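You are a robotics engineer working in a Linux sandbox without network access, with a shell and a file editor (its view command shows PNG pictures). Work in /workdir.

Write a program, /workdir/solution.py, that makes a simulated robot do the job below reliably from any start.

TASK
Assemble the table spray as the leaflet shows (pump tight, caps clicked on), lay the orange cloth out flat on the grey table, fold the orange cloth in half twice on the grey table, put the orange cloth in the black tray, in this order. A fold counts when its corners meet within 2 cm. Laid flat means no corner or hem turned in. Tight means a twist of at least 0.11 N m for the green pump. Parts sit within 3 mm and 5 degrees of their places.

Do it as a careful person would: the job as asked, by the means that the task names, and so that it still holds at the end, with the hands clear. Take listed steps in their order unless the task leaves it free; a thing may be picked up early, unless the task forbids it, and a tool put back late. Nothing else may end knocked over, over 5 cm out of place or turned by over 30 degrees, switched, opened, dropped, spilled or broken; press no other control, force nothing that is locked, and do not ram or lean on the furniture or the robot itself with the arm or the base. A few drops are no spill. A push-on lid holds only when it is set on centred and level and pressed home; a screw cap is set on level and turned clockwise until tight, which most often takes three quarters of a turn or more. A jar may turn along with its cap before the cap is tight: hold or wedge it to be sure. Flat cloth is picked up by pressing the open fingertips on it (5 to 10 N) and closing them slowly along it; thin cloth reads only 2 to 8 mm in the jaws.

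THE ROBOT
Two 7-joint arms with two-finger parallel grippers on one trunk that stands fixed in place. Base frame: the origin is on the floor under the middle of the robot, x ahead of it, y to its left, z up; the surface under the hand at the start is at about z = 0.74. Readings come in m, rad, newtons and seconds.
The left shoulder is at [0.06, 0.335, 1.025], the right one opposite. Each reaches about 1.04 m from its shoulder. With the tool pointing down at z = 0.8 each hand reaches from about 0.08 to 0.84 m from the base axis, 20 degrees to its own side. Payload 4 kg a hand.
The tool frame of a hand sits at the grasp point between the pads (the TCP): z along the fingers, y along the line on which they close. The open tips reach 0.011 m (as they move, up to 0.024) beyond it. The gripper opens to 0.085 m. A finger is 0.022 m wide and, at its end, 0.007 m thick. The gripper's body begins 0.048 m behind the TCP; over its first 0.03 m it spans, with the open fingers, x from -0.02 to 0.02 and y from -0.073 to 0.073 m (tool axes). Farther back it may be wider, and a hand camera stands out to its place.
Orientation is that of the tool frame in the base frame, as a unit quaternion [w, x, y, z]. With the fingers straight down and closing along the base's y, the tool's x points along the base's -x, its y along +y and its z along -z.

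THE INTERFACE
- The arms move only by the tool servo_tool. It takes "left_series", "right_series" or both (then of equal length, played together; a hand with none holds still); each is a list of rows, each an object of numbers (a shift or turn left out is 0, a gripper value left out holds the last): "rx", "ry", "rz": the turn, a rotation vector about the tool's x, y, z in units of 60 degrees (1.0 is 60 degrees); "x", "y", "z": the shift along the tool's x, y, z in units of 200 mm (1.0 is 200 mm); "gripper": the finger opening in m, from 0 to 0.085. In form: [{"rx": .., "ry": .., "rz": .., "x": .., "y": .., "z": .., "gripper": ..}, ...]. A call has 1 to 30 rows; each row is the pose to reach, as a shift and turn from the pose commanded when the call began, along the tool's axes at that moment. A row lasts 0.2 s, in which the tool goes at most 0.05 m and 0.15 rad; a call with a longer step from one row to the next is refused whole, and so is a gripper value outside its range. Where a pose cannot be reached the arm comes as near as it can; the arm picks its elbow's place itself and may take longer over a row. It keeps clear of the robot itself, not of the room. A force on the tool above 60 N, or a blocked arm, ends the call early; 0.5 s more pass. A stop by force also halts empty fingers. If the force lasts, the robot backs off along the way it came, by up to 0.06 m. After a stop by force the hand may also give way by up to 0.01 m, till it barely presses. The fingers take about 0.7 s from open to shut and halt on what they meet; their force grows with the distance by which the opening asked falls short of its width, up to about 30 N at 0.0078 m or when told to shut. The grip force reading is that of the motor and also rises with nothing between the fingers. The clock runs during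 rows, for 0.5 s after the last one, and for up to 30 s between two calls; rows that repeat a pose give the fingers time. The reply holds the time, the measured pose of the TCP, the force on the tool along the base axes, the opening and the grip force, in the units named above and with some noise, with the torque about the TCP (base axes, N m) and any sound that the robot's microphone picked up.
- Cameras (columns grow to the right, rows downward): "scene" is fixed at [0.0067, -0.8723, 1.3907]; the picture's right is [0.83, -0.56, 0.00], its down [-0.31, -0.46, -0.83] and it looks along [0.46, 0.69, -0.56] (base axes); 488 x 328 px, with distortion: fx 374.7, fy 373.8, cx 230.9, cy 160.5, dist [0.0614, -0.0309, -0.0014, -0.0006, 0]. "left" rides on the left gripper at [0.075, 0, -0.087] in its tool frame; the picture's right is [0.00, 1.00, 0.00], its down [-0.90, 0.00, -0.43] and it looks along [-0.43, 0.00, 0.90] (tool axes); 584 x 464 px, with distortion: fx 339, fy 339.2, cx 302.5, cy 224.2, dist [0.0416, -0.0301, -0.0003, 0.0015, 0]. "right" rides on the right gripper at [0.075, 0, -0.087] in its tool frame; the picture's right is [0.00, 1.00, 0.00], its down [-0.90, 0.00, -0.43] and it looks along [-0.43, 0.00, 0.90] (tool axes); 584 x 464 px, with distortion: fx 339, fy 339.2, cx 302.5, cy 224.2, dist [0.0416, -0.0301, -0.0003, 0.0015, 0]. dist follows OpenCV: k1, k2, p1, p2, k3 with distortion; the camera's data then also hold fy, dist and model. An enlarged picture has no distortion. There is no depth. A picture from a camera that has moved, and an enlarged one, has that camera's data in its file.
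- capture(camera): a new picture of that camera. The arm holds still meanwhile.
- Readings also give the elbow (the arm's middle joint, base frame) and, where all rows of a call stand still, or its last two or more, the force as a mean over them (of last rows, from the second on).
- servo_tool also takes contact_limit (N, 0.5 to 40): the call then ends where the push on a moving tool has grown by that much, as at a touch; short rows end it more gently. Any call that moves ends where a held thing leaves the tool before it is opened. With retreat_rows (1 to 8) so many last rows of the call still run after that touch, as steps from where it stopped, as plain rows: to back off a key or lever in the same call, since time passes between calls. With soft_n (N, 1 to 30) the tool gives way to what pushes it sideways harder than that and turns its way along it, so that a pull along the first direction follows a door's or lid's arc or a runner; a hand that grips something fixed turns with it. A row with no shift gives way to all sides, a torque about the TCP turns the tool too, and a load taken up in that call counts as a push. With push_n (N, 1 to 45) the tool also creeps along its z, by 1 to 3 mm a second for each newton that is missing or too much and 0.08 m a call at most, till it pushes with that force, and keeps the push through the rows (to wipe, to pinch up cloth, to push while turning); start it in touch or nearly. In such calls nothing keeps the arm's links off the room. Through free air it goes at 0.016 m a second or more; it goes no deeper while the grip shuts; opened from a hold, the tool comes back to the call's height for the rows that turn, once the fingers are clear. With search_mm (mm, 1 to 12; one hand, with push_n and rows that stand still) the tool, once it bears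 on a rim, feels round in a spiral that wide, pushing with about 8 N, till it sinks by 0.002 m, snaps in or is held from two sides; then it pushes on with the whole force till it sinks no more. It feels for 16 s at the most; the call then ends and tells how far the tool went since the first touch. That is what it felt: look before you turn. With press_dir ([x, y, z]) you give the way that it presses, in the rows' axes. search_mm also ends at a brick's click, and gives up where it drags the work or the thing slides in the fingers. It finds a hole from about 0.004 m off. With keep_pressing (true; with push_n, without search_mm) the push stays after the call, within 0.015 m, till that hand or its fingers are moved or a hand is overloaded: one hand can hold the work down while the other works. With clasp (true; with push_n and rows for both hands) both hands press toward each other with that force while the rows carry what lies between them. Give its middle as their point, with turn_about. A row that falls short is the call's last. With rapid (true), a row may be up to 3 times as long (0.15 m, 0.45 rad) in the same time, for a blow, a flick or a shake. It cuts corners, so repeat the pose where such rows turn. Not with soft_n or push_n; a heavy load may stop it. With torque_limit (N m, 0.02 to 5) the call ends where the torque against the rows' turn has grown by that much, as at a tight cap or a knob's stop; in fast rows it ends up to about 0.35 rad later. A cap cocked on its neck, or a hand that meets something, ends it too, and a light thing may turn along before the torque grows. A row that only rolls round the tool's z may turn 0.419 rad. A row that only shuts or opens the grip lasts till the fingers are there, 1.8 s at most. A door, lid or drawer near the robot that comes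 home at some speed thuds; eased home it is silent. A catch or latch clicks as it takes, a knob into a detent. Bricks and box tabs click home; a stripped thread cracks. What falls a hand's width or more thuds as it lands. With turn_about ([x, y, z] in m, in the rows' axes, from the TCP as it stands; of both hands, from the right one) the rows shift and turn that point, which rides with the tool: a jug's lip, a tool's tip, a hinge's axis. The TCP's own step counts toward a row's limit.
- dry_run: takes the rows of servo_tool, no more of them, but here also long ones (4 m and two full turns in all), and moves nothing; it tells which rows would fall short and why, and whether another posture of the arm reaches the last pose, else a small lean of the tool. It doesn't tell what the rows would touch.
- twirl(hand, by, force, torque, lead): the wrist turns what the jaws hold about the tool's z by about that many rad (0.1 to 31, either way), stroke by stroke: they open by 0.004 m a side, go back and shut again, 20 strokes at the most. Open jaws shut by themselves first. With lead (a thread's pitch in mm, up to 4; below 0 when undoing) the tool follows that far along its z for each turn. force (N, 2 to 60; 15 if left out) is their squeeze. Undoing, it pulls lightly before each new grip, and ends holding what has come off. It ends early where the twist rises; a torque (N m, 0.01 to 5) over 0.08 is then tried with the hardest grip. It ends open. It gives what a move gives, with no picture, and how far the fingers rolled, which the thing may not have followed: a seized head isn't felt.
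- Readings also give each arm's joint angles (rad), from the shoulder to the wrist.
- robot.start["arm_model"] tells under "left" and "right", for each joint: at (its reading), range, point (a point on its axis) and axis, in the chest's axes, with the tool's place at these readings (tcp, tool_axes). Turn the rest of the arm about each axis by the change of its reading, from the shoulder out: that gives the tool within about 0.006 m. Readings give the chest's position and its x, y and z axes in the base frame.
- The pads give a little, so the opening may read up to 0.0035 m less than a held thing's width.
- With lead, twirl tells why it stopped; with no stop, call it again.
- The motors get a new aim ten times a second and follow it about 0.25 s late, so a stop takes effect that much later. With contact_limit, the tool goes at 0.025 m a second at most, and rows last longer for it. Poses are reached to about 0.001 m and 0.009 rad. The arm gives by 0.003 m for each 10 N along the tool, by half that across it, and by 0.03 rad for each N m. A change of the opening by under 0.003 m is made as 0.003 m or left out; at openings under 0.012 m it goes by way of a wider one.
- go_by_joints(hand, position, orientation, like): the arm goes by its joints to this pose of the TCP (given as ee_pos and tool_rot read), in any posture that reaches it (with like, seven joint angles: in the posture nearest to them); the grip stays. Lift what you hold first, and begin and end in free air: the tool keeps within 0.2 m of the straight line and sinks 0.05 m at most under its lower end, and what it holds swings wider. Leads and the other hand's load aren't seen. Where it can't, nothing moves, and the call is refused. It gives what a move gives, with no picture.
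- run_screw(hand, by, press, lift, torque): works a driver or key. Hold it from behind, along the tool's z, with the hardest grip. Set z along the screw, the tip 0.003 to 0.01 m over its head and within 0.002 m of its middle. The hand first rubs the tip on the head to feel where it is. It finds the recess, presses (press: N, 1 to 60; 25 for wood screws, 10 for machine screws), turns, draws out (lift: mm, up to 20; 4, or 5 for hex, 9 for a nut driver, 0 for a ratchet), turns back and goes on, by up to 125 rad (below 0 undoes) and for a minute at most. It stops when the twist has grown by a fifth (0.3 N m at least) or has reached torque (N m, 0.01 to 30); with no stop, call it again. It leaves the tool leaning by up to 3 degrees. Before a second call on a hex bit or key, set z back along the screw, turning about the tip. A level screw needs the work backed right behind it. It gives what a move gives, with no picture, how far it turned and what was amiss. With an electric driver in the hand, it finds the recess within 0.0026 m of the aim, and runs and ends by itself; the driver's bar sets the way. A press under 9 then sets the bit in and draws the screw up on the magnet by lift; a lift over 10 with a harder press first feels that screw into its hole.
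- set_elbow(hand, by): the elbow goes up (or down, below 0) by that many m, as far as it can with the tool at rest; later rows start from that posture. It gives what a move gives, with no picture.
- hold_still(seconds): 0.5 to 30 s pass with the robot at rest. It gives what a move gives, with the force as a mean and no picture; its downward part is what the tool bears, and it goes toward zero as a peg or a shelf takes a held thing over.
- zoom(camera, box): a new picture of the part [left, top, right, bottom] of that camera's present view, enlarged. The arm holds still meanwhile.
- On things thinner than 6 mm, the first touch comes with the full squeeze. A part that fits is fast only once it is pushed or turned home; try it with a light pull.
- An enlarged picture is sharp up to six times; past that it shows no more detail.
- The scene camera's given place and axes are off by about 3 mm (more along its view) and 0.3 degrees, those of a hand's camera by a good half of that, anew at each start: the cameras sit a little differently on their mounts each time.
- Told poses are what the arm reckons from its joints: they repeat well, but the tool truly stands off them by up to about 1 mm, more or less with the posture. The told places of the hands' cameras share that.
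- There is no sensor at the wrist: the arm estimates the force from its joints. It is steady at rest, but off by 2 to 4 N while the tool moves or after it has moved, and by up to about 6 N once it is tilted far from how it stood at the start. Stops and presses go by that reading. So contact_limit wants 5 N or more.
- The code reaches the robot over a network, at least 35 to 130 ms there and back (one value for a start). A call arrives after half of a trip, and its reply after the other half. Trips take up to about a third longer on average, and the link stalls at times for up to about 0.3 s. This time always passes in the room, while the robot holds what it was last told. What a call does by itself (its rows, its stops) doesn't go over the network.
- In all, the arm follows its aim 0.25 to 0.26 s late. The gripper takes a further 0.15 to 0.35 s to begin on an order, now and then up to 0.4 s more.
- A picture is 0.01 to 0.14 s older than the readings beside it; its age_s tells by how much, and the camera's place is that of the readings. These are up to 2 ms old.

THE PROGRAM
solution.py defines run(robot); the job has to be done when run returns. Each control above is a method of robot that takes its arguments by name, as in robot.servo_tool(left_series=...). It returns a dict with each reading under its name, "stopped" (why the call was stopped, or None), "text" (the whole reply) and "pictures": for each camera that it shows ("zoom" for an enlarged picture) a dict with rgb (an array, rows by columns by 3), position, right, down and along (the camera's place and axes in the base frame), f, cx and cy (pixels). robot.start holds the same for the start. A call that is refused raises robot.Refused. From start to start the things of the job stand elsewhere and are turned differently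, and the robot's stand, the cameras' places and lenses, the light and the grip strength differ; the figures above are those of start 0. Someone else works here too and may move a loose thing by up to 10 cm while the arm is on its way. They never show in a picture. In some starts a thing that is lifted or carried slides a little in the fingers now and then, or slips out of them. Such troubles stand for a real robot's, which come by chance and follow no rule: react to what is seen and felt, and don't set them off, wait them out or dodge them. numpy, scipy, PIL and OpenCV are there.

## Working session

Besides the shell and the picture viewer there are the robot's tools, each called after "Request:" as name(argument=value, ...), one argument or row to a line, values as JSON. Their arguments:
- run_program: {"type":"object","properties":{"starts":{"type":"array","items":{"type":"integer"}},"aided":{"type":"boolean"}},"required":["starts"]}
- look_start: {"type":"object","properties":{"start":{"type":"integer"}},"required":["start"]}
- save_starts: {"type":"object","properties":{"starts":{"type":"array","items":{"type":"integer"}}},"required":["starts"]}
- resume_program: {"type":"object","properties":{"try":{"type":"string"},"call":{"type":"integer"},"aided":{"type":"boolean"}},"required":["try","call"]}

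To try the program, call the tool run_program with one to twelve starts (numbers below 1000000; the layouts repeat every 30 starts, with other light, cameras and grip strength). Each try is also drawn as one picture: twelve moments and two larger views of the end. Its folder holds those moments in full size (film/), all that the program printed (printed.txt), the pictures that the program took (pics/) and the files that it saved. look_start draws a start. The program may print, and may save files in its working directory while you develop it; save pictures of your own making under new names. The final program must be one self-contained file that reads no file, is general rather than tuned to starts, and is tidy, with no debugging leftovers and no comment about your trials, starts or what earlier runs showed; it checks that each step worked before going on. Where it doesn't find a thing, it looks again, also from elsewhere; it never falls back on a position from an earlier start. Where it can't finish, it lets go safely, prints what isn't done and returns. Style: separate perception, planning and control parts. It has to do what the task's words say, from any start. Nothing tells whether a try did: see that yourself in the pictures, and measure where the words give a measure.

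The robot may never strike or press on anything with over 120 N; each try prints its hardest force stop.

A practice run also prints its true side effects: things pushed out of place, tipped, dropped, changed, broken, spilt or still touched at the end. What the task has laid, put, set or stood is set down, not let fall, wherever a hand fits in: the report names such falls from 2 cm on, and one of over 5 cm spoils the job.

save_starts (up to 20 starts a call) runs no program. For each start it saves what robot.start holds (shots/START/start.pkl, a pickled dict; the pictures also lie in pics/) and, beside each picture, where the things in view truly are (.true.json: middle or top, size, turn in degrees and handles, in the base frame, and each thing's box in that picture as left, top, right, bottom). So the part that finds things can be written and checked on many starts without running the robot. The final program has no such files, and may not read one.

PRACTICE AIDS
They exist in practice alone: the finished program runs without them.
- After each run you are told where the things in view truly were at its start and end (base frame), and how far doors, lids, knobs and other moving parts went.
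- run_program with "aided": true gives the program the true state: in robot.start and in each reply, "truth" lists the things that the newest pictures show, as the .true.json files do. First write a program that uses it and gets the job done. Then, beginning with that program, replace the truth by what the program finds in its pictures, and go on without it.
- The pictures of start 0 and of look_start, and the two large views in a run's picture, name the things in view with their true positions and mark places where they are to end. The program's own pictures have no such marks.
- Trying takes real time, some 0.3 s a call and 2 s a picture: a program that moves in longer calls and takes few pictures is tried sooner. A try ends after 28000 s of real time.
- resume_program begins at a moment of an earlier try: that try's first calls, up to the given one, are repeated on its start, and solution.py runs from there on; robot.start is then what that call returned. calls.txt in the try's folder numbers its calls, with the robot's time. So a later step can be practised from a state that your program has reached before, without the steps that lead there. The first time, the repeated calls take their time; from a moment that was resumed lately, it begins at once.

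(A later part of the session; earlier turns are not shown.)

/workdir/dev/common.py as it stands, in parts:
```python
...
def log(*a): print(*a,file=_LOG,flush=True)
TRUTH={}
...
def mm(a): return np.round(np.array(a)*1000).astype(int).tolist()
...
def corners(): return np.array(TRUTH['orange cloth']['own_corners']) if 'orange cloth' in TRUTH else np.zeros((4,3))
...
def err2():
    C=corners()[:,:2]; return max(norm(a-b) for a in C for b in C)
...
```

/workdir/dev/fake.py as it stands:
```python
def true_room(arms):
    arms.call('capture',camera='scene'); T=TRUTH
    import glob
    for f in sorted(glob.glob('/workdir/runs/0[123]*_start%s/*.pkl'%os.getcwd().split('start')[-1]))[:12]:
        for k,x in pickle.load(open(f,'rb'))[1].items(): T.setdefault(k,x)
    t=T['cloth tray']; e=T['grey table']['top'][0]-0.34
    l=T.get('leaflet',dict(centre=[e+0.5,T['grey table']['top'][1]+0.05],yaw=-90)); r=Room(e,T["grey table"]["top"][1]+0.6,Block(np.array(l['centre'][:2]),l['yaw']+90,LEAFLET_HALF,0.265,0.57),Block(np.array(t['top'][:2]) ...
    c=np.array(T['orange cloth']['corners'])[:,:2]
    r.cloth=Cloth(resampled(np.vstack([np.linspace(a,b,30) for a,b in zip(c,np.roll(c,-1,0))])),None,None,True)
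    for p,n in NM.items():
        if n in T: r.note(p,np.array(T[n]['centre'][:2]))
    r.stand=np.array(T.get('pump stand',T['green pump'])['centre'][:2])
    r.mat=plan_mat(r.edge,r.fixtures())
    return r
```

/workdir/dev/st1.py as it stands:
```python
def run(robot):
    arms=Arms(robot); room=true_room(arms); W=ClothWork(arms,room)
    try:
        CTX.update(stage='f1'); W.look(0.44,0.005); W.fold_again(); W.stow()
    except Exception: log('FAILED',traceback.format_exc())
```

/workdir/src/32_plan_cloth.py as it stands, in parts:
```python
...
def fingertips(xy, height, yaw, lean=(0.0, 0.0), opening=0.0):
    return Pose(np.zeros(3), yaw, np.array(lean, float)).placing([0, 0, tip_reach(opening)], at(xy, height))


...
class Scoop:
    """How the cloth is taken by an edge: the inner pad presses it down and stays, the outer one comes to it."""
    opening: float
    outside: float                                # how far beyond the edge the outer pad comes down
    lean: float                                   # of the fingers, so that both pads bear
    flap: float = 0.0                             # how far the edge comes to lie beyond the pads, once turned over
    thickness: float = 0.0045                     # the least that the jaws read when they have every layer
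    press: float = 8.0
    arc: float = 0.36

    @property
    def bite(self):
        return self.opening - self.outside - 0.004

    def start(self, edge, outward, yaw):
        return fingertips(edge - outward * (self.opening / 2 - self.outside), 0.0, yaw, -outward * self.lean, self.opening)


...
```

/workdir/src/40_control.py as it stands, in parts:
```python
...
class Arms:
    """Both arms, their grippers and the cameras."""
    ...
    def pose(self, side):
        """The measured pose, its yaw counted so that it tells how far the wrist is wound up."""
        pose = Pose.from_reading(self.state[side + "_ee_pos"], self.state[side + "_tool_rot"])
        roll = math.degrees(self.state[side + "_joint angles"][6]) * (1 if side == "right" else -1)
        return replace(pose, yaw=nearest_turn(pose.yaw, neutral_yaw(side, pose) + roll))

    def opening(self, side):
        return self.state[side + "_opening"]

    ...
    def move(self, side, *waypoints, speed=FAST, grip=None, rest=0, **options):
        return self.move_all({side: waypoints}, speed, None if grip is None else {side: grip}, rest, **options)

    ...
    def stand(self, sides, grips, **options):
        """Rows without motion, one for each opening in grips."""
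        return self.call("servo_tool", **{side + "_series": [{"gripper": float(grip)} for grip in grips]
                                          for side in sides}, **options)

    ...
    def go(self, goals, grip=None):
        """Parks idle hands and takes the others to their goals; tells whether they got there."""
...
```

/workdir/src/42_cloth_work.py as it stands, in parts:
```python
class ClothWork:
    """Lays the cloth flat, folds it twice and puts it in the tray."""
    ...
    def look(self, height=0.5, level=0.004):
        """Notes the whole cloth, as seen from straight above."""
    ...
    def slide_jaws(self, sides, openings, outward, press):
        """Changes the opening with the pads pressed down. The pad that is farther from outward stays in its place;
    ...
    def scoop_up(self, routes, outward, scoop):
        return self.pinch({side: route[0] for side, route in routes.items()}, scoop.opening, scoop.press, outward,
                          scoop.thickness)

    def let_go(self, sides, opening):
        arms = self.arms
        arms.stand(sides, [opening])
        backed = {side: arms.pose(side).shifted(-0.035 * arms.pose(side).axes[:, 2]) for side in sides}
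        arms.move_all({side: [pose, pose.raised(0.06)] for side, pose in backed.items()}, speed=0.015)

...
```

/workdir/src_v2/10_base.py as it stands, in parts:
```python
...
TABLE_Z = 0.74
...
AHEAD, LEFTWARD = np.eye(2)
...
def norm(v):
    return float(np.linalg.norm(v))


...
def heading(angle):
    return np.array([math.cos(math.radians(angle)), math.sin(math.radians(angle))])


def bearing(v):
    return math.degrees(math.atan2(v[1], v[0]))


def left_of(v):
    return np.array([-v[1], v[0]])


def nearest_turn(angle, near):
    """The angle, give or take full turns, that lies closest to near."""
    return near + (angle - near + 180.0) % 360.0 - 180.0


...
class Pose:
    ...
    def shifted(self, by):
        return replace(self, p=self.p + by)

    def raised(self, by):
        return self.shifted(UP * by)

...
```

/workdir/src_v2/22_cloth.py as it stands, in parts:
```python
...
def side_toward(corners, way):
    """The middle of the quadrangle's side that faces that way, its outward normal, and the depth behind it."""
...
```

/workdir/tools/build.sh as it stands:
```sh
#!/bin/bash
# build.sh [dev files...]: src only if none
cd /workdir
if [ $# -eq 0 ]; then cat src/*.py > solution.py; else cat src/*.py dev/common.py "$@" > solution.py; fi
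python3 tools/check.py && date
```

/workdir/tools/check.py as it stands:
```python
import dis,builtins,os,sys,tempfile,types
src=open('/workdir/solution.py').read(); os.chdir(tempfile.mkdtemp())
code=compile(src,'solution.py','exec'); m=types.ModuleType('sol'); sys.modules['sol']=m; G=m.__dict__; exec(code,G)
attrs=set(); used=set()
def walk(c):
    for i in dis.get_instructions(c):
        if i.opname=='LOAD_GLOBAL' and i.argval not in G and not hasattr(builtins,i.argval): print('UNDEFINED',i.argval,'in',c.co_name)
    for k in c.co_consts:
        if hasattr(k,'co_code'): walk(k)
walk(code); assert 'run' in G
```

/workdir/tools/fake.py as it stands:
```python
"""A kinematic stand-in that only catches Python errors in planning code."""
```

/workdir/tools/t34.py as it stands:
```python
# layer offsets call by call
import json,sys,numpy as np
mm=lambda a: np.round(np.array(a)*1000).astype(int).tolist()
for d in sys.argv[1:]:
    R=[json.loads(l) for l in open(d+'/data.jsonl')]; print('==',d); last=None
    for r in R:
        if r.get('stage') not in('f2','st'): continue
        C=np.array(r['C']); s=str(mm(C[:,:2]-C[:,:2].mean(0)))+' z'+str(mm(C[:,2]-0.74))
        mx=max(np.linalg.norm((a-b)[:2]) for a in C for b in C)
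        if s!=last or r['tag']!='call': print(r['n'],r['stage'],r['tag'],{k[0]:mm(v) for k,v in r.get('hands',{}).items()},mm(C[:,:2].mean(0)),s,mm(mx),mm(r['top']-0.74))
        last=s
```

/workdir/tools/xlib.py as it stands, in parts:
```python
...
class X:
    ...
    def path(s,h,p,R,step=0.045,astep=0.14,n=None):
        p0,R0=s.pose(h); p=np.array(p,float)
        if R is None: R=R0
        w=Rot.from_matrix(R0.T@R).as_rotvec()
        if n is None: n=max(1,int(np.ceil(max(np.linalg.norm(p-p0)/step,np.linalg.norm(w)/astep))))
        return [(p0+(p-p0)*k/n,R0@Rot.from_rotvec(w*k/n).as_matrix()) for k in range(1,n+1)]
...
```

```bash
cd /workdir; cut -c1-260 runs/035_start60/log.txt
```

```text
MAT Mat(end=np.float64(0.535), y=np.float64(-0.11999999999999983))
  [2] 202.6 servo  L [0.4095, 0.5402, 1.0408] y180 l[-0. -0.] J[-3.0, -0.4, -2.0, 1.6, -0.4, 1.4, 1.0] F[0.2, -0.2, 0.2] o0.0296 g0  
  [3] 209.1 go_by {'hand': 'left', 'position': [0.41, 0.54, 1.04], 'orientation': [0.0, 1.0, -6.123233995736766e-17, 0.0], 'like': [-0.5, 0.35, 0.0, 1.55, 0.0, 1.3, 0.3]} L [0.4099, 0.5402, 1.0407] y180 l[ 0. -0.] J[-0.7, 0.3, -0.2, 1.6, 0.0, 1.3, 0.5] F[0.9, 
UNWOUND left
  [4] 210.1 servo  R [0.3511, -0.118, 1.0761] y180 l[15. -0.] J[0.5, -0.0, -0.3, 1.8, 0.2, 1.2, -0.8] F[0.2, 1.1, 0.4] o0.0847 g0  
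SEEN f1 t 210.1 sides [147, 297, 147, 301] gaps [1, 1, 3, 1] area 0.0438 hem 0.67 0 True | true 0.51 err1 7 err2 299 tray [27, 330]
STAGE f2 210.1
PLAN plan_second_fold 16
  [7] 212.7 servo  R [0.4024, -0.2526, 0.8128] y179 l[-0.  4.] J[0.1, 0.5, -0.0, 2.2, -0.1, 0.5, -0.1] F[0.1, 2.8, -0.2] o0.0441 g0  
  [8] 214.9 servo {'contact_limit': 15} R [0.4016, -0.2522, 0.7718] y179 l[0. 4.] J[0.1, 0.6, -0.0, 2.2, -0.1, 0.3, -0.1] F[0.1, 1.0, 0.1] o0.0441 g0  
  [9] 216.8 servo {'push_n': 8.0} R [0.4017, -0.2519, 0.7637] y179 l[0. 4.] J[0.1, 0.6, -0.0, 2.2, -0.1, 0.3, -0.1] F[-0.9, 0.1, 8.1] o0.0445 g1  
  [10] 220.1 servo {'push_n': 8.0} R [0.4034, -0.2339, 0.7664] y179 l[0. 4.] J[0.2, 0.6, -0.0, 2.2, -0.1, 0.3, -0.1] F[-0.2, -0.1, 8.7] o0.0044 g43  
  [11] 222.3 servo {'push_n': 4.0} R [0.4019, -0.2503, 0.7633] y179 l[1. 4.] J[0.1, 0.6, -0.1, 2.2, -0.1, 0.3, -0.1] F[-1.2, 3.0, 4.6] o0.0445 g1  
  [12] 223.0 servo  R [0.4019, -0.2503, 0.7633] y179 l[1. 4.] J[0.1, 0.6, -0.1, 2.2, -0.1, 0.3, -0.1] F[-1.1, 3.0, 4.6] o0.0445 g1  
  [13] 225.3 servo  R [0.4018, -0.2538, 0.8568] y179 l[1. 4.] J[0.1, 0.4, -0.0, 2.1, -0.1, 0.6, -0.1] F[-0.1, 1.2, -1.1] o0.0445 g0  
PINCH False [44]
  [14] 228.1 servo  R [0.3519, -0.1202, 0.9567] y180 l[15.  0.] J[0.5, 0.1, -0.3, 2.1, 0.3, 0.8, -1.0] F[0.2, 0.9, -1.1] o0.0851 g0  
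SEEN f2 t 228.1 sides [146, 290, 142, 303] gaps [0, 1, 3, 7] area 0.0420 hem 0.62 0 True | true 0.5 err1 9 err2 295 tray [27, 330]
STAGE st 228.1
PLAN plan_stow -10
  [17] 229.6 servo  R [0.3523, -0.1198, 0.9566] y180 l[15. -0.] J[0.5, 0.1, -0.3, 2.1, 0.3, 0.8, -1.0] F[-0.1, 0.8, -0.6] o0.0851 g0  
SEEN st t 229.6 sides [145, 289, 141, 301] gaps [1, 2, 3, 7] area 0.0416 hem 0.62 0 True | true 0.5 err1 9 err2 295 tray [27, 330]
```

```bash
cd /workdir && python3 tools/t34.py runs/035_start60; sed -i 's/thickness: float = 0.0045 /thickness: float = 0.0032 /' src/32_plan_cloth.py; tools/build.sh dev/fake.py dev/st1.py
```

```text
== runs/035_start60
7 f2 call {'r': [402, -253, 813, 44]} [331, -118] [[-4, -149], [1, -150], [5, 148], [-2, 150]] z[1, 1, 1, 2] 299 16
9 f2 call {'r': [402, -252, 764, 44]} [331, -117] [[-4, -148], [2, -149], [5, 148], [-2, 149]] z[1, 1, 1, 2] 298 16
10 f2 call {'r': [403, -234, 766, 4]} [340, -117] [[5, -144], [10, -148], [-4, 146], [-11, 146]] z[2, 1, 1, 2] 295 22
11 f2 call {'r': [402, -250, 763, 44]} [333, -118] [[-4, -147], [5, -148], [3, 146], [-4, 148]] z[1, 1, 1, 2] 295 16
13 f2 call {'r': [402, -254, 857, 44]} [332, -118] [[-5, -147], [5, -148], [4, 146], [-4, 148]] z[1, 1, 1, 2] 295 15
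13 f2 pinched {} [332, -118] [[-5, -147], [5, -148], [4, 146], [-4, 148]] z[1, 1, 1, 2] 295 15
16 f2 seenf2 {} [332, -118] [[-5, -147], [5, -148], [4, 146], [-4, 148]] z[1, 1, 1, 2] 295 15
19 st seenst {} [332, -118] [[-5, -147], [5, -148], [4, 146], [-4, 148]] z[1, 1, 1, 2] 295 15
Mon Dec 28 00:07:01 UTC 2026
```

Request:
resume_program(
  try="023_start60",
  call=75,
  aided=true,
)

```text
start 60: the program ran to its end; ended at 263 s after 30 calls; force stops 0; side effects: none; picture: runs/036_start60/film.png
truly, at the start (base frame, m): white mister bottle middle [0.606, 0.162, 0.803], turned 129.0 degrees; yellow neck ring middle [0.31, 0.251, 0.744], turned -175.0 degrees; green pump middle [0.382, 0.122, 0.809], turned -86.0 degrees; spray button middle [0.574, 0.002, 0.748], turned -99.0 degrees; blue cover middle [0.37, 0.218, 0.756], turned -163.0 degrees; orange cloth middle [0.363, -0.079, 0.756], its own corners [[0.446, -0.025, 0.745], [0.416, -0.119, 0.743], [0.431, -0.186, 0.744], [0.214, -0.052, 0.76]], 33% lying open; grey table top [0.53, -0.11, 0.74], turned -90.0 degrees; cloth tray top [0.375, -0.45, 0.744], turned -102.0 degrees; pump stand middle [0.382, 0.122, 0.786], turned -86.0 degrees; black tray middle [0.375, -0.45, 0.755], turned -102.0 degrees; leaflet middle [0.764, -0.021, 0.873], turned -92.0 degrees
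truly, at the end (base frame, m): white mister bottle middle [0.606, 0.162, 0.803], turned 129.0 degrees; yellow neck ring middle [0.31, 0.251, 0.744], turned -175.0 degrees; green pump middle [0.382, 0.122, 0.809], turned -86.0 degrees; spray button middle [0.578, 0.01, 0.748], turned -117.0 degrees; blue cover middle [0.37, 0.218, 0.756], turned -163.0 degrees; orange cloth middle [0.382, -0.446, 0.751], its own corners [[0.331, -0.356, 0.758], [0.333, -0.374, 0.759], [0.337, -0.359, 0.745], [0.329, -0.359, 0.747]], 26% lying open; grey table top [0.53, -0.11, 0.74], turned -90.0 degrees; cloth tray top [0.375, -0.45, 0.744], turned -102.0 degrees; black tray middle [0.375, -0.45, 0.755], turned -102.0 degrees
```

```bash
cd /workdir; python3 tools/t34.py runs/036_start60; grep -v "^  \[" runs/036_start60/log.txt
```

```text
== runs/036_start60
7 f2 call {'r': [402, -253, 813, 44]} [331, -118] [[-4, -149], [1, -150], [5, 148], [-2, 150]] z[1, 1, 1, 2] 299 16
9 f2 call {'r': [402, -252, 764, 44]} [331, -117] [[-4, -148], [1, -149], [5, 148], [-2, 149]] z[1, 1, 1, 2] 298 16
10 f2 call {'r': [404, -234, 766, 4]} [340, -116] [[5, -145], [9, -148], [-4, 146], [-11, 146]] z[1, 1, 1, 2] 295 23
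10 f2 pinched {} [340, -116] [[5, -145], [9, -148], [-4, 146], [-11, 146]] z[1, 1, 1, 2] 295 23
11 f2 call {'r': [405, -6, 777, 4]} [336, 0] [[-1, -28], [8, -32], [-1, 30], [-8, 31]] z[18, 15, 1, 3] 65 40
12 f2 call {'r': [405, -8, 777, 4]} [336, 0] [[-1, -29], [8, -33], [-1, 30], [-8, 31]] z[18, 15, 1, 3] 66 40
13 f2 call {'r': [404, -8, 776, 71]} [333, 30] [[-3, 5], [3, -6], [3, 1], [-4, 2]] z[21, 15, 1, 3] 13 43
14 f2 call {'r': [404, -8, 872, 71]} [333, 30] [[-3, 8], [3, -8], [3, -1], [-4, 1]] z[14, 15, 1, 3] 16 41
17 f2 seenf2 {} [333, 30] [[-3, 8], [3, -8], [3, -1], [-4, 1]] z[14, 15, 1, 3] 16 41
21 st call {'r': [399, -88, 772, 5]} [331, 28] [[-2, 8], [4, -8], [3, 0], [-4, 1]] z[14, 15, 1, 3] 17 40
21 st pinched {} [331, 28] [[-2, 8], [4, -8], [3, 0], [-4, 1]] z[14, 15, 1, 3] 17 40
22 st call {'r': [398, -342, 830, 5]} [348, -244] [[-2, 8], [3, -8], [3, 0], [-4, 1]] z[14, 15, 1, 3] 17 90
23 st call {'r': [365, -498, 778, 5]} [328, -368] [[-1, 6], [2, -12], [4, 4], [-4, 3]] z[18, 19, 5, 7] 17 46
24 st call {'r': [365, -498, 778, 5]} [328, -369] [[-2, 6], [2, -11], [4, 4], [-4, 3]] z[18, 19, 5, 7] 17 46
25 st call {'r': [362, -513, 772, 40]} [332, -362] [[-2, 6], [1, -12], [5, 3], [-4, 3]] z[18, 20, 5, 7] 18 44
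27 st call {'r': [362, -514, 866, 40]} [332, -362] [[-2, 6], [1, -12], [5, 3], [-4, 3]] z[18, 19, 5, 7] 18 44
30 st seenst {} [332, -362] [[-2, 6], [1, -12], [5, 3], [-4, 3]] z[18, 19, 5, 7] 18 44
MAT Mat(end=np.float64(0.535), y=np.float64(-0.11999999999999983))
UNWOUND left
SEEN f1 t 210.1 sides [147, 297, 147, 301] gaps [0, 1, 3, 0] area 0.0439 hem 0.68 0 True | true 0.51 err1 7 err2 299 tray [27, 330]
STAGE f2 210.1
PLAN plan_second_fold 16
PINCH True [4]
SEEN f2 t 233.7 sides [147, 154, 148, 148] gaps [4, 0, 6, 3] area 0.0224 hem 0.50 250 True | true 0.27 err1 7 err2 16 tray [25, 409]
STAGE st 233.7
PLAN plan_stow 2
PINCH True [5]
SEEN st t 262.5 sides [149, 155, 145, 147] gaps [0, 0, 4, 3] area 0.0224 hem 0.39 225 True | true 0.26 err1 16 err2 18 tray [10, 4]
```

```bash
cd /workdir && for d in runs/02[5789]* runs/03[0-3]*; do echo "== $d"; grep "^VAR\|^RESULT" $d/log.txt | cut -c1-250; done
```

```text
== runs/025_start60
== runs/027_start60
VAR {'hands': 1, 'aside': 0.04, 'w': 0.04, 'gap': 0.004, 'scoop': 1.0, 'tin': 4, 'press': 8, 'arc': 0.36, 'lean': 0, 'low': 0.014, 'flap': 0.032, 'rel': 0.07, 'pic': 1}
RESULT {} max 12 lag [0, 0, -2, 9] side [-3, 3, 2, -4] z [1, 3, 11, 17] | before [-1, 7] [1, -5] base moved [-1, 0]
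== runs/028_start60
VAR {'hands': 2, 'aside': 0.016, 'w': 0.04, 'gap': 0.004, 'scoop': 1.0, 'tin': 4, 'press': 8, 'arc': 0.36, 'lean': 0, 'low': 0.014, 'flap': 0.032, 'rel': 0.07, 'pic': 1}
RESULT {'hands': 2, 'aside': 0.016} max 14 lag [0, 0, 0, 12] side [-4, 4, 9, 1] z [1, 3, 15, 21] | before [-1, 7] [1, -5] base moved [1, -4]
== runs/029_start60
VAR {'hands': 1, 'aside': 0.074, 'w': 0.04, 'gap': 0.004, 'scoop': 1.0, 'tin': 4, 'press': 8, 'arc': 0.36, 'lean': 0, 'low': 0.014, 'flap': 0.029, 'rel': 0.07}
RESULT {'aside': 0.074, 'flap': 0.029} max 9 lag [0, 0, -5, 2] side [-3, 3, -1, -6] z [1, 3, 13, 16] | before [-1, 7] [1, -5] base moved [0, 0]
RESULT f2 max 9 3d 16 lag [1, 0, -4, 3] side [1, -5, -1, 4] z [1, 3, 13, 16] top 0.77
RESULT st max 13 3d 20 lag [-5, -2, -1, 8] side [1, -5, -1, 4] z [5, 8, 17, 20] top 0.771
RESULT in tray [[-72, 82], [-79, -70], [71, -73], [75, 73]]
== runs/030_start60
VAR {'hands': 1, 'aside': 0.04, 'w': 0.04, 'gap': 0.004, 'scoop': 1.0, 'tin': 4, 'press': 8, 'arc': 0.36, 'lean': 25, 'low': 0.014, 'flap': 0.029, 'rel': 0.07}
== runs/031_start60
VAR {'hands': 1, 'aside': 0.04, 'w': 0.032, 'gap': 0.004, 'scoop': 1.0, 'tin': 4, 'press': 8, 'arc': 0.36, 'lean': 0, 'low': 0.014, 'flap': 0.021, 'rel': 0.07}
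RESULT {'w': 0.032, 'flap': 0.021} max 24 lag [0, 0, -10, 13] side [-4, 4, -2, -11] z [1, 4, 9, 18] | before [-1, 7] [1, -5] base moved [1, 0]
RESULT f2 max 24 3d 26 lag [-1, -1, -10, 12] side [0, -7, -1, 7] z [1, 4, 9, 18] top 0.776
RESULT st max 25 3d 27 lag [-4, -2, -9, 15] side [1, -7, -1, 6] z [5, 7, 13, 22] top 0.784
RESULT in tray [[-70, 77], [-76, -72], [84, -74], [76, 76]]
== runs/032_start60
VAR {'hands': 1, 'aside': 0.04, 'w': 0.04, 'gap': 0.004, 'scoop': 1.0, 'tin': 4, 'press': 8, 'arc': 0.36, 'lean': 0, 'low': 0.02, 'flap': 0.029, 'rel': 0.02}
RESULT {'flap': 0.029, 'rel': 0.02, 'low': 0.02} max 14 lag [0, 0, -13, 0] side [-3, 3, 2, -2] z [1, 4, 8, 17] | before [-1, 7] [1, -5] base moved [3, 1]
RESULT f2 max 14 3d 16 lag [3, 3, -10, 3] side [3, -4, -2, 2] z [1, 4, 8, 17] top 0.775
RESULT st max 14 3d 20 lag [-5, 2, -5, 8] side [4, -3, -2, 1] z [5, 7, 14, 20] top 0.777
RESULT in tray [[-73, 79], [-76, -70], [77, -67], [76, 77]]
== runs/033_start60
VAR {'hands': 1, 'aside': 0.074, 'w': 0.05, 'gap': 0.004, 'scoop': 1.0, 'tin': 4, 'press': 8, 'arc': 0.36, 'lean': 0, 'low': 0.014, 'flap': 0.039, 'rel': 0.07}
RESULT {'aside': 0.074, 'flap': 0.039, 'w': 0.05} max 20 lag [0, 0, -11, 5] side [-4, 4, 1, -10] z [1, 3, 13, 15] | before [-1, 7] [1, -5] base moved [2, 0]
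RESULT f2 max 20 3d 20 lag [2, 1, -10, 7] side [1, -6, -3, 7] z [1, 3, 13, 15] top 0.787
RESULT corner max 20 3d 20 lag [2, 1, -10, 7] side [1, -6, -3, 7] z [1, 3, 13, 14] top 0.787
RESULT mid max 20 3d 20 lag [2, 1, -10, 7] side [1, -6, -3, 7] z [1, 3, 13, 14] top 0.787
RESULT far max 20 3d 20 lag [1, 2, -10, 7] side [1, -6, -2, 7] z [1, 3, 13, 14] top 0.775
RESULT spine max 20 3d 20 lag [1, 2, -10, 7] side [1, -6, -2, 7] z [1, 3, 13, 14] top 0.775
RESULT spinefar max 20 3d 20 lag [1, 2, -10, 7] side [1, -6, -2, 7] z [1, 3, 13, 14] top 0.775
```

View /workdir/runs/036_start60/film.png

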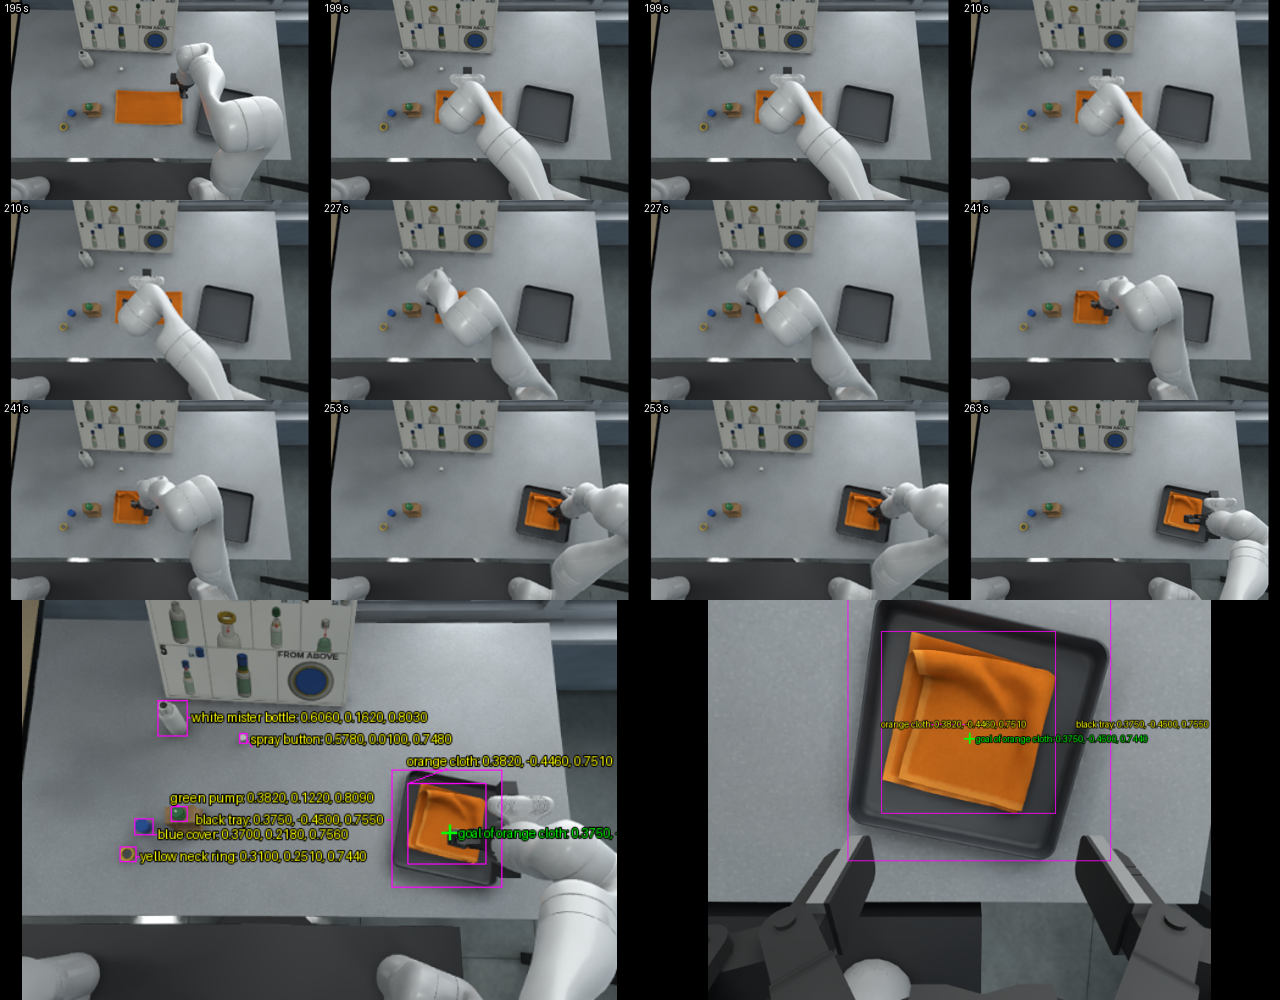

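```bash
cd /workdir && tail -34 runs/036_start60/calls.txt | cut -c1-100; cat > dev/st2.py <<'EOF'
def run(robot):
    arms=Arms(robot); room=true_room(arms); W=ClothWork(arms,room)
    try:
        CTX.update(stage='st'); W.place=room.tray.xy; W.spine=heading(-102)
        for k in range(2):
            W.look(0.32,0.012); Q=W.corners; F=Q[np.argmin(np.linalg.norm(Q-corners()[:,:2].mean(0),axis=1))]
            u=side_toward(Q,-W.spine)[1]; v=left_of(u)*np.sign(left_of(u)@(F-Q.mean(0)))
            p=fingertips(F-u*0.05-v*0.03,0.004,bearing(u)+90)
            arms.go({'right':p.raised(0.06)},0.0); arms.move('right',p.raised(0.012),speed=0.012)
            arms.stand(['right'],[0.0]*6,push_n=4.0)
            arms.move('right',arms.pose('right').shifted(np.r_[u*0.008,0]),speed=0.002,push_n=4.0)
            arms.move('right',arms.pose('right').raised(0.06),speed=0.012)
        W.look(0.32,0.012)
    except Exception: log('FAILED',traceback.format_exc())
EOF
tools/build.sh dev/fake.py dev/st2.py
```

```text
72 189.5 s servo_tool
73 191.5 s servo_tool
74 195.5 s servo_tool
75 199.4 s servo_tool
76 199.5 s capture
77 202.7 s servo_tool
78 209.2 s go_by_joints
79 210.1 s servo_tool
80 210.2 s capture
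81 210.2 s zoom
82 212.7 s servo_tool
83 214.9 s servo_tool
84 216.9 s servo_tool
85 220.2 s servo_tool
86 226.8 s servo_tool
87 227.5 s servo_tool
88 229.1 s servo_tool
89 231.3 s servo_tool
90 233.7 s servo_tool
91 233.8 s capture
92 233.8 s zoom
93 236.4 s servo_tool
94 238.6 s servo_tool
95 240.5 s servo_tool
96 243.1 s servo_tool
97 247.8 s servo_tool
98 253.4 s servo_tool
99 254.9 s servo_tool
100 257.3 s servo_tool
101 258.0 s servo_tool
102 260.1 s servo_tool
103 262.5 s servo_tool
104 262.5 s capture
105 262.6 s zoom
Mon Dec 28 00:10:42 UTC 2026
```

Request:
resume_program(
  try="036_start60",
  call=102,
  aided=true,
)

```text
start 60: the program ran to its end; ended at 288 s after 20 calls; force stops 0; side effects: none; picture: runs/037_start60/film.png
truly, at the start (base frame, m): white mister bottle middle [0.606, 0.162, 0.803], turned 129.0 degrees; yellow neck ring middle [0.31, 0.251, 0.744], turned -175.0 degrees; green pump middle [0.382, 0.122, 0.809], turned -86.0 degrees; spray button middle [0.574, 0.002, 0.748], turned -99.0 degrees; blue cover middle [0.37, 0.218, 0.756], turned -163.0 degrees; orange cloth middle [0.363, -0.079, 0.756], its own corners [[0.446, -0.025, 0.745], [0.416, -0.119, 0.743], [0.431, -0.186, 0.744], [0.214, -0.052, 0.76]], 33% lying open; grey table top [0.53, -0.11, 0.74], turned -90.0 degrees; cloth tray top [0.375, -0.45, 0.744], turned -102.0 degrees; pump stand middle [0.382, 0.122, 0.786], turned -86.0 degrees; black tray middle [0.375, -0.45, 0.755], turned -102.0 degrees; leaflet middle [0.764, -0.021, 0.873], turned -92.0 degrees
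truly, at the end (base frame, m): white mister bottle middle [0.606, 0.162, 0.803], turned 129.0 degrees; yellow neck ring middle [0.31, 0.251, 0.744], turned -175.0 degrees; green pump middle [0.382, 0.122, 0.809], turned -86.0 degrees; spray button middle [0.578, 0.01, 0.748], turned -117.0 degrees; blue cover middle [0.37, 0.218, 0.756], turned -163.0 degrees; orange cloth middle [0.384, -0.434, 0.751], its own corners [[0.338, -0.341, 0.758], [0.339, -0.359, 0.759], [0.343, -0.344, 0.745], [0.336, -0.344, 0.747]], 26% lying open; grey table top [0.53, -0.11, 0.74], turned -90.0 degrees; cloth tray top [0.375, -0.45, 0.744], turned -102.0 degrees; black tray middle [0.375, -0.45, 0.755], turned -102.0 degrees
```

```bash
cd /workdir; python3 tools/t34.py runs/037_start60; cut -c1-200 runs/037_start60/log.txt
```

```text
== runs/037_start60
2 st call {'r': [324, -450, 956, 85]} [332, -362] [[-2, 6], [1, -12], [5, 3], [-4, 3]] z[18, 19, 5, 7] 18 44
4 st seenst {} [332, -362] [[-2, 6], [1, -12], [5, 3], [-4, 3]] z[18, 19, 5, 7] 18 44
7 st call {'r': [347, -414, 774, 0]} [332, -362] [[-1, 5], [1, -12], [4, 3], [-3, 3]] z[18, 20, 5, 7] 17 43
8 st call {'r': [349, -407, 774, 0]} [335, -356] [[-1, 6], [0, -12], [4, 4], [-3, 3]] z[18, 20, 5, 7] 18 44
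9 st call {'r': [349, -406, 833, 0]} [336, -355] [[-1, 6], [0, -12], [4, 3], [-4, 3]] z[18, 19, 5, 7] 18 43
12 st seenst {} [336, -355] [[-1, 6], [0, -12], [4, 3], [-4, 3]] z[18, 19, 5, 7] 18 43
15 st call {'r': [349, -407, 774, 0]} [336, -355] [[-2, 6], [1, -12], [5, 3], [-4, 3]] z[18, 20, 5, 7] 18 43
16 st call {'r': [352, -400, 774, 0]} [338, -348] [[-1, 6], [-1, -12], [5, 3], [-4, 3]] z[18, 20, 5, 7] 18 43
17 st call {'r': [352, -400, 833, 0]} [339, -347] [[-1, 6], [0, -12], [4, 3], [-3, 3]] z[18, 19, 5, 7] 18 43
20 st seenst {} [339, -347] [[-1, 6], [0, -12], [4, 3], [-3, 3]] z[18, 19, 5, 7] 18 43
MAT Mat(end=np.float64(0.535), y=np.float64(-0.11999999999999983))
  [2] 264.0 servo  R [0.3245, -0.45, 0.9564] y180 l[15.  0.] J[-0.4, -0.1, 0.2, 2.3, -0.2, 0.7, 0.7] F[-1.4, 0.9, -0.6] o0.0851 g0  
SEEN st t 264.0 sides [149, 155, 146, 147] gaps [0, 0, 4, 3] area 0.0224 hem 0.38 212 True | true 0.26 err1 16 err2 18 tray [9, 4]
  [5] 266.7 servo  R [0.3469, -0.4128, 0.829] y165 l[-0.  0.] J[-0.4, 0.4, -0.1, 2.3, 0.1, 0.5, -0.0] F[0.3, 1.1, 0.0] o0.0 g34  
  [6] 268.3 servo  R [0.347, -0.4137, 0.7802] y166 l[ 0. -0.] J[-0.3, 0.5, -0.0, 2.3, 0.1, 0.3, -0.1] F[0.3, 0.7, -0.3] o0.0 g35  
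  [7] 270.1 servo {'push_n': 4.0} R [0.3471, -0.4137, 0.7745] y166 l[ 0. -0.] J[-0.3, 0.5, -0.0, 2.3, 0.1, 0.3, -0.1] F[1.4, 0.7, 2.1] o0.0 g34  
  [8] 271.4 servo {'push_n': 4.0} R [0.3494, -0.4072, 0.774] y165 l[ 0. -0.] J[-0.3, 0.5, -0.0, 2.3, 0.1, 0.3, -0.1] F[-0.3, -0.8, 4.8] o0.0 g35  
  [9] 273.3 servo  R [0.3493, -0.4059, 0.8329] y166 l[ 0. -0.] J[-0.3, 0.4, -0.1, 2.3, 0.1, 0.5, -0.1] F[0.0, 1.9, -0.8] o0.0 g35  
  [10] 276.6 servo  R [0.3354, -0.4454, 0.9562] y180 l[15.  0.] J[-0.3, -0.1, 0.2, 2.3, -0.2, 0.7, 0.7] F[0.9, 0.8, 0.3] o0.0851 g0  
SEEN st t 276.6 sides [150, 155, 147, 147] gaps [0, 0, 4, 3] area 0.0225 hem 0.42 207 True | true 0.26 err1 16 err2 18 tray [10, 9]
  [13] 279.3 servo  R [0.3481, -0.4074, 0.8286] y164 l[-0.  0.] J[-0.3, 0.4, -0.1, 2.3, 0.1, 0.5, -0.1] F[0.7, 0.8, -0.6] o0.0 g23  
  [14] 280.8 servo  R [0.349, -0.4072, 0.7805] y164 l[ 0. -1.] J[-0.3, 0.5, -0.0, 2.3, 0.1, 0.3, -0.1] F[-1.0, 1.2, -0.5] o0.0 g23  
  [15] 282.5 servo {'push_n': 4.0} R [0.349, -0.4072, 0.7744] y164 l[ 0. -1.] J[-0.3, 0.5, -0.0, 2.3, 0.1, 0.3, -0.1] F[-0.5, 0.9, 3.4] o0.0 g24  
  [16] 283.9 servo {'push_n': 4.0} R [0.3515, -0.4002, 0.7744] y164 l[ 0. -1.] J[-0.3, 0.5, -0.0, 2.3, 0.1, 0.3, -0.1] F[-0.7, -0.4, 3.8] o0.0 g23  
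  [17] 285.6 servo  R [0.3515, -0.3999, 0.833] y164 l[ 0. -1.] J[-0.3, 0.4, -0.1, 2.3, 0.1, 0.5, -0.1] F[-0.3, 1.2, -2.4] o0.0 g24  
  [18] 288.2 servo  R [0.3346, -0.4412, 0.9567] y180 l[15.  0.] J[-0.2, -0.1, 0.3, 2.3, -0.2, 0.7, 0.6] F[-1.2, 0.2, -1.0] o0.0851 g0  
SEEN st t 288.2 sides [150, 155, 147, 148] gaps [1, 0, 4, 3] area 0.0226 hem 0.42 223 True | true 0.26 err1 16 err2 18 tray [11, 16]
```

```bash
cd /workdir && cat > dev/f2.py <<'EOF'
BASE=dict(w=0.044,out=0.004,tin=4.,flap=0.037,arc=0.36,low=0.014,lean=0.,rel=0.07,aside=0.0,press=8.,iron=0,speed=0.012,relpress=0,over=0.0)
exec(open('/workdir/dev/vars.py').read())
def run(robot):
    arms=Arms(robot); room=true_room(arms); W=ClothWork(arms,room)
    k=(int(os.path.basename(os.getcwd())[:3])-K0)%len(VARS); v=dict(BASE,**VARS[k])
    try:
        CTX.update(stage='f1'); W.look(0.44,0.005); Q=W.corners; C0=corners(); CTX.update(stage='f2')
        (edge,outward,_),(goal,onward,_)=side_toward(Q,-LEFTWARD),side_toward(Q,LEFTWARD)
        op=left_of(outward)*np.sign(left_of(outward)@(C0[:,:2].mean(0)-Q.mean(0)))
        if v['iron']:
            crease=side_toward(Q,-op)[0]
            for a in v['iron']:
                p=fingertips(crease+op*0.006+outward*a,0.0,180.,opening=0.022)
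                arms.go({'right':p.raised(0.04)},0.022) if a==v['iron'][0] else arms.move('right',p.raised(0.03))
                arms.move('right',p.raised(0.01),speed=0.012); arms.stand(['right'],[0.022]*7,push_n=15); arms.move('right',arms.pose('right').raised(0.03),speed=0.012)
        sc=Scoop(v['w'],v['out'],v['tin'],v['flap'],press=v['press']); edge=edge+op*v['aside']; goal=goal+op*v['aside']
        first,last=edge-outward*sc.bite,goal-onward*sc.flap; turn=nearest_turn(bearing(-onward)-bearing(outward),0.0); yaw=nearest_turn(bearing(outward)-90,180)
        route=[sc.start(edge,outward,yaw)]
        for ph in np.linspace(0,np.pi,11)[1:]:
            sh=(1-math.cos(ph))/4+ph/(2*np.pi)
            route.append(fingertips(first+(last-first)*sh,v['arc']*norm(last-first)*math.sin(ph)+v['low']*sh,yaw+turn*sh,-outward*(sc.lean+(v['lean']-sc.lean)*sh)))
        if W.scoop_up({'right':route},outward,sc):
            jaws=arms.opening('right')
            arms.move('right',*route[1:],speed=v['speed'],rest=1)
            if v['relpress']:
                arms.stand(['right'],[0.0]*5,push_n=v['relpress']); W.slide_jaws(['right'],[*np.arange(0.013,v['rel'],0.006),v['rel'],v['rel']],-outward,v['relpress'])
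            W.let_go(['right'],v['rel'])
            C=corners(); e=np.argsort(C0[:,:2]@outward); o=sorted(e[:2],key=lambda i:C0[i,2])+sorted(e[2:],key=lambda i:-C0[i,2])
            if 'ORD' in globals(): o=ORD
            d=C[o,:2]-C[o[:2],:2].mean(0)
            log('RESULT',VARS[k],'jaws',mm(jaws),'max',mm(err2()),'lag',mm(d@outward),'side',mm(d@op),'z',mm(C[o,2]-TABLE_Z),'top',mm(TRUTH['orange cloth']['top_z']-TABLE_Z),'base',mm((C[o[:2],:2]-C0[o[:2],:2]).mean(0)@outward))
    except Exception: log('FAILED',traceback.format_exc())
EOF
cat > dev/vars.py <<'EOF'
K0=38; ORD=[2,3,0,1]
VARS=[dict(arc=0.5),dict(arc=0.22),dict(iron=[0.0,0.04,-0.04,0.08]),dict(aside=-0.02),dict(lean=-25.),dict(relpress=4.,rel=0.044)]
EOF
tools/build.sh dev/fake.py dev/f2.py
```

```text
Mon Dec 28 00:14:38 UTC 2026
```

Request:
resume_program(
  try="023_start60",
  call=75,
  aided=true,
)

```text
start 60: the program ran to its end; ended at 232 s after 14 calls; force stops 0; side effects: none; picture: runs/038_start60/film.png
truly, at the start (base frame, m): white mister bottle middle [0.606, 0.162, 0.803], turned 129.0 degrees; yellow neck ring middle [0.31, 0.251, 0.744], turned -175.0 degrees; green pump middle [0.382, 0.122, 0.809], turned -86.0 degrees; spray button middle [0.574, 0.002, 0.748], turned -99.0 degrees; blue cover middle [0.37, 0.218, 0.756], turned -163.0 degrees; orange cloth middle [0.363, -0.079, 0.756], its own corners [[0.446, -0.025, 0.745], [0.416, -0.119, 0.743], [0.431, -0.186, 0.744], [0.214, -0.052, 0.76]], 33% lying open; grey table top [0.53, -0.11, 0.74], turned -90.0 degrees; cloth tray top [0.375, -0.45, 0.744], turned -102.0 degrees; pump stand middle [0.382, 0.122, 0.786], turned -86.0 degrees; black tray middle [0.375, -0.45, 0.755], turned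 -102.0 degrees; leaflet middle [0.764, -0.021, 0.873], turned -92.0 degrees
truly, at the end (base frame, m): white mister bottle middle [0.606, 0.162, 0.803], turned 129.0 degrees; yellow neck ring middle [0.31, 0.251, 0.744], turned -175.0 degrees; green pump middle [0.382, 0.122, 0.809], turned -86.0 degrees; blue cover middle [0.37, 0.218, 0.756], turned -163.0 degrees; orange cloth middle [0.402, -0.034, 0.747], its own corners [[0.339, 0.055, 0.747], [0.342, 0.04, 0.757], [0.336, 0.029, 0.741], [0.329, 0.029, 0.743]], 27% lying open; grey table top [0.53, -0.11, 0.74], turned -90.0 degrees; cloth tray top [0.375, -0.45, 0.744], turned -102.0 degrees; pump stand middle [0.382, 0.122, 0.786], turned -86.0 degrees; leaflet middle [0.764, -0.021, 0.873], turned -92.0 degrees
```

Request:
resume_program(
  try="023_start60",
  call=75,
  aided=true,
)

```text
start 60: the program ran to its end; ended at 230 s after 13 calls; force stops 0; side effects: none; picture: runs/039_start60/film.png
truly, at the start (base frame, m): white mister bottle middle [0.606, 0.162, 0.803], turned 129.0 degrees; yellow neck ring middle [0.31, 0.251, 0.744], turned -175.0 degrees; green pump middle [0.382, 0.122, 0.809], turned -86.0 degrees; spray button middle [0.574, 0.002, 0.748], turned -99.0 degrees; blue cover middle [0.37, 0.218, 0.756], turned -163.0 degrees; orange cloth middle [0.363, -0.079, 0.756], its own corners [[0.446, -0.025, 0.745], [0.416, -0.119, 0.743], [0.431, -0.186, 0.744], [0.214, -0.052, 0.76]], 33% lying open; grey table top [0.53, -0.11, 0.74], turned -90.0 degrees; cloth tray top [0.375, -0.45, 0.744], turned -102.0 degrees; pump stand middle [0.382, 0.122, 0.786], turned -86.0 degrees; black tray middle [0.375, -0.45, 0.755], turned -102.0 degrees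; leaflet middle [0.764, -0.021, 0.873], turned -92.0 degrees
truly, at the end (base frame, m): white mister bottle middle [0.606, 0.162, 0.803], turned 129.0 degrees; yellow neck ring middle [0.31, 0.251, 0.744], turned -175.0 degrees; green pump middle [0.382, 0.122, 0.809], turned -86.0 degrees; blue cover middle [0.37, 0.218, 0.756], turned -163.0 degrees; orange cloth middle [0.4, -0.04, 0.747], its own corners [[0.331, 0.036, 0.754], [0.348, 0.024, 0.754], [0.335, 0.034, 0.741], [0.329, 0.034, 0.743]], 26% lying open; grey table top [0.53, -0.11, 0.74], turned -90.0 degrees; cloth tray top [0.375, -0.45, 0.744], turned -102.0 degrees; pump stand middle [0.382, 0.122, 0.786], turned -86.0 degrees; leaflet middle [0.764, -0.021, 0.873], turned -92.0 degrees
```

Request:
resume_program(
  try="023_start60",
  call=75,
  aided=true,
)

```text
start 60: the program ran to its end; ended at 255 s after 30 calls; force stops 0; side effects: none; picture: runs/040_start60/film.png
truly, at the start (base frame, m): white mister bottle middle [0.606, 0.162, 0.803], turned 129.0 degrees; yellow neck ring middle [0.31, 0.251, 0.744], turned -175.0 degrees; green pump middle [0.382, 0.122, 0.809], turned -86.0 degrees; spray button middle [0.574, 0.002, 0.748], turned -99.0 degrees; blue cover middle [0.37, 0.218, 0.756], turned -163.0 degrees; orange cloth middle [0.363, -0.079, 0.756], its own corners [[0.446, -0.025, 0.745], [0.416, -0.119, 0.743], [0.431, -0.186, 0.744], [0.214, -0.052, 0.76]], 33% lying open; grey table top [0.53, -0.11, 0.74], turned -90.0 degrees; cloth tray top [0.375, -0.45, 0.744], turned -102.0 degrees; pump stand middle [0.382, 0.122, 0.786], turned -86.0 degrees; black tray middle [0.375, -0.45, 0.755], turned -102.0 degrees; leaflet middle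 [0.764, -0.021, 0.873], turned -92.0 degrees
truly, at the end (base frame, m): white mister bottle middle [0.606, 0.162, 0.803], turned 129.0 degrees; yellow neck ring middle [0.31, 0.251, 0.744], turned -175.0 degrees; green pump middle [0.382, 0.122, 0.809], turned -86.0 degrees; blue cover middle [0.37, 0.218, 0.756], turned -163.0 degrees; orange cloth middle [0.4, -0.038, 0.746], its own corners [[0.33, 0.036, 0.752], [0.336, 0.03, 0.754], [0.336, 0.03, 0.741], [0.329, 0.03, 0.743]], 27% lying open; grey table top [0.53, -0.11, 0.74], turned -90.0 degrees; cloth tray top [0.375, -0.45, 0.744], turned -102.0 degrees; pump stand middle [0.382, 0.122, 0.786], turned -86.0 degrees; leaflet middle [0.764, -0.021, 0.873], turned -92.0 degrees
```

Request:
resume_program(
  try="023_start60",
  call=75,
  aided=true,
)

```text
start 60: the program ran to its end; ended at 231 s after 14 calls; force stops 0; side effects: none; picture: runs/041_start60/film.png
truly, at the start (base frame, m): white mister bottle middle [0.606, 0.162, 0.803], turned 129.0 degrees; yellow neck ring middle [0.31, 0.251, 0.744], turned -175.0 degrees; green pump middle [0.382, 0.122, 0.809], turned -86.0 degrees; spray button middle [0.574, 0.002, 0.748], turned -99.0 degrees; blue cover middle [0.37, 0.218, 0.756], turned -163.0 degrees; orange cloth middle [0.363, -0.079, 0.756], its own corners [[0.446, -0.025, 0.745], [0.416, -0.119, 0.743], [0.431, -0.186, 0.744], [0.214, -0.052, 0.76]], 33% lying open; grey table top [0.53, -0.11, 0.74], turned -90.0 degrees; cloth tray top [0.375, -0.45, 0.744], turned -102.0 degrees; pump stand middle [0.382, 0.122, 0.786], turned -86.0 degrees; black tray middle [0.375, -0.45, 0.755], turned -102.0 degrees; leaflet middle [0.764, -0.021, 0.873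], turned -92.0 degrees
truly, at the end (base frame, m): white mister bottle middle [0.606, 0.162, 0.803], turned 129.0 degrees; yellow neck ring middle [0.31, 0.251, 0.744], turned -175.0 degrees; green pump middle [0.382, 0.122, 0.809], turned -86.0 degrees; blue cover middle [0.37, 0.218, 0.756], turned -163.0 degrees; orange cloth middle [0.402, -0.039, 0.747], its own corners [[0.334, 0.039, 0.753], [0.35, 0.028, 0.756], [0.335, 0.029, 0.741], [0.328, 0.029, 0.743]], 27% lying open; grey table top [0.53, -0.11, 0.74], turned -90.0 degrees; cloth tray top [0.375, -0.45, 0.744], turned -102.0 degrees; pump stand middle [0.382, 0.122, 0.786], turned -86.0 degrees; leaflet middle [0.764, -0.021, 0.873], turned -92.0 degrees
```

Request:
resume_program(
  try="023_start60",
  call=75,
  aided=true,
)

```text
start 60: the program ran to its end; ended at 231 s after 14 calls; force stops 0; side effects: none; picture: runs/042_start60/film.png
truly, at the start (base frame, m): white mister bottle middle [0.606, 0.162, 0.803], turned 129.0 degrees; yellow neck ring middle [0.31, 0.251, 0.744], turned -175.0 degrees; green pump middle [0.382, 0.122, 0.809], turned -86.0 degrees; spray button middle [0.574, 0.002, 0.748], turned -99.0 degrees; blue cover middle [0.37, 0.218, 0.756], turned -163.0 degrees; orange cloth middle [0.363, -0.079, 0.756], its own corners [[0.446, -0.025, 0.745], [0.416, -0.119, 0.743], [0.431, -0.186, 0.744], [0.214, -0.052, 0.76]], 33% lying open; grey table top [0.53, -0.11, 0.74], turned -90.0 degrees; cloth tray top [0.375, -0.45, 0.744], turned -102.0 degrees; pump stand middle [0.382, 0.122, 0.786], turned -86.0 degrees; black tray middle [0.375, -0.45, 0.755], turned -102.0 degrees; leaflet middle [0.764, -0.021, 0.873], turned -92.0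 degrees
truly, at the end (base frame, m): white mister bottle middle [0.606, 0.162, 0.803], turned 129.0 degrees; yellow neck ring middle [0.31, 0.251, 0.744], turned -175.0 degrees; green pump middle [0.383, 0.125, 0.809], turned -85.0 degrees; spray button middle [0.578, 0.01, 0.748], turned -117.0 degrees; blue cover middle [0.37, 0.218, 0.756], turned -163.0 degrees; orange cloth middle [0.402, -0.024, 0.747], its own corners [[0.333, 0.053, 0.753], [0.339, 0.037, 0.757], [0.337, 0.046, 0.741], [0.33, 0.047, 0.743]], 27% lying open; grey table top [0.53, -0.11, 0.74], turned -90.0 degrees; cloth tray top [0.375, -0.45, 0.744], turned -102.0 degrees; pump stand middle [0.383, 0.124, 0.786], turned -84.0 degrees; leaflet middle [0.764, -0.021, 0.873], turned -92.0 degrees
```

Request:
resume_program(
  try="023_start60",
  call=75,
  aided=true,
)

```text
start 60: the program ran to its end; ended at 234 s after 16 calls; force stops 0; side effects: none; picture: runs/043_start60/film.png
truly, at the start (base frame, m): white mister bottle middle [0.606, 0.162, 0.803], turned 129.0 degrees; yellow neck ring middle [0.31, 0.251, 0.744], turned -175.0 degrees; green pump middle [0.382, 0.122, 0.809], turned -86.0 degrees; spray button middle [0.574, 0.002, 0.748], turned -99.0 degrees; blue cover middle [0.37, 0.218, 0.756], turned -163.0 degrees; orange cloth middle [0.363, -0.079, 0.756], its own corners [[0.446, -0.025, 0.745], [0.416, -0.119, 0.743], [0.431, -0.186, 0.744], [0.214, -0.052, 0.76]], 33% lying open; grey table top [0.53, -0.11, 0.74], turned -90.0 degrees; cloth tray top [0.375, -0.45, 0.744], turned -102.0 degrees; pump stand middle [0.382, 0.122, 0.786], turned -86.0 degrees; black tray middle [0.375, -0.45, 0.755], turned -102.0 degrees;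 leaflet middle [0.764, -0.021, 0.873], turned -92.0 degrees
truly, at the end (base frame, m): white mister bottle middle [0.606, 0.162, 0.803], turned 129.0 degrees; yellow neck ring middle [0.31, 0.251, 0.744], turned -175.0 degrees; green pump middle [0.382, 0.122, 0.809], turned -86.0 degrees; spray button middle [0.578, 0.01, 0.748], turned -117.0 degrees; blue cover middle [0.37, 0.218, 0.756], turned -163.0 degrees; orange cloth middle [0.401, -0.04, 0.747], its own corners [[0.331, 0.039, 0.754], [0.337, 0.022, 0.754], [0.336, 0.03, 0.741], [0.329, 0.03, 0.743]], 27% lying open; grey table top [0.53, -0.11, 0.74], turned -90.0 degrees; cloth tray top [0.375, -0.45, 0.744], turned -102.0 degrees; pump stand middle [0.382, 0.122, 0.786], turned -86.0 degrees; leaflet middle [0.764, -0.021, 0.873], turned -92.0 degrees
```

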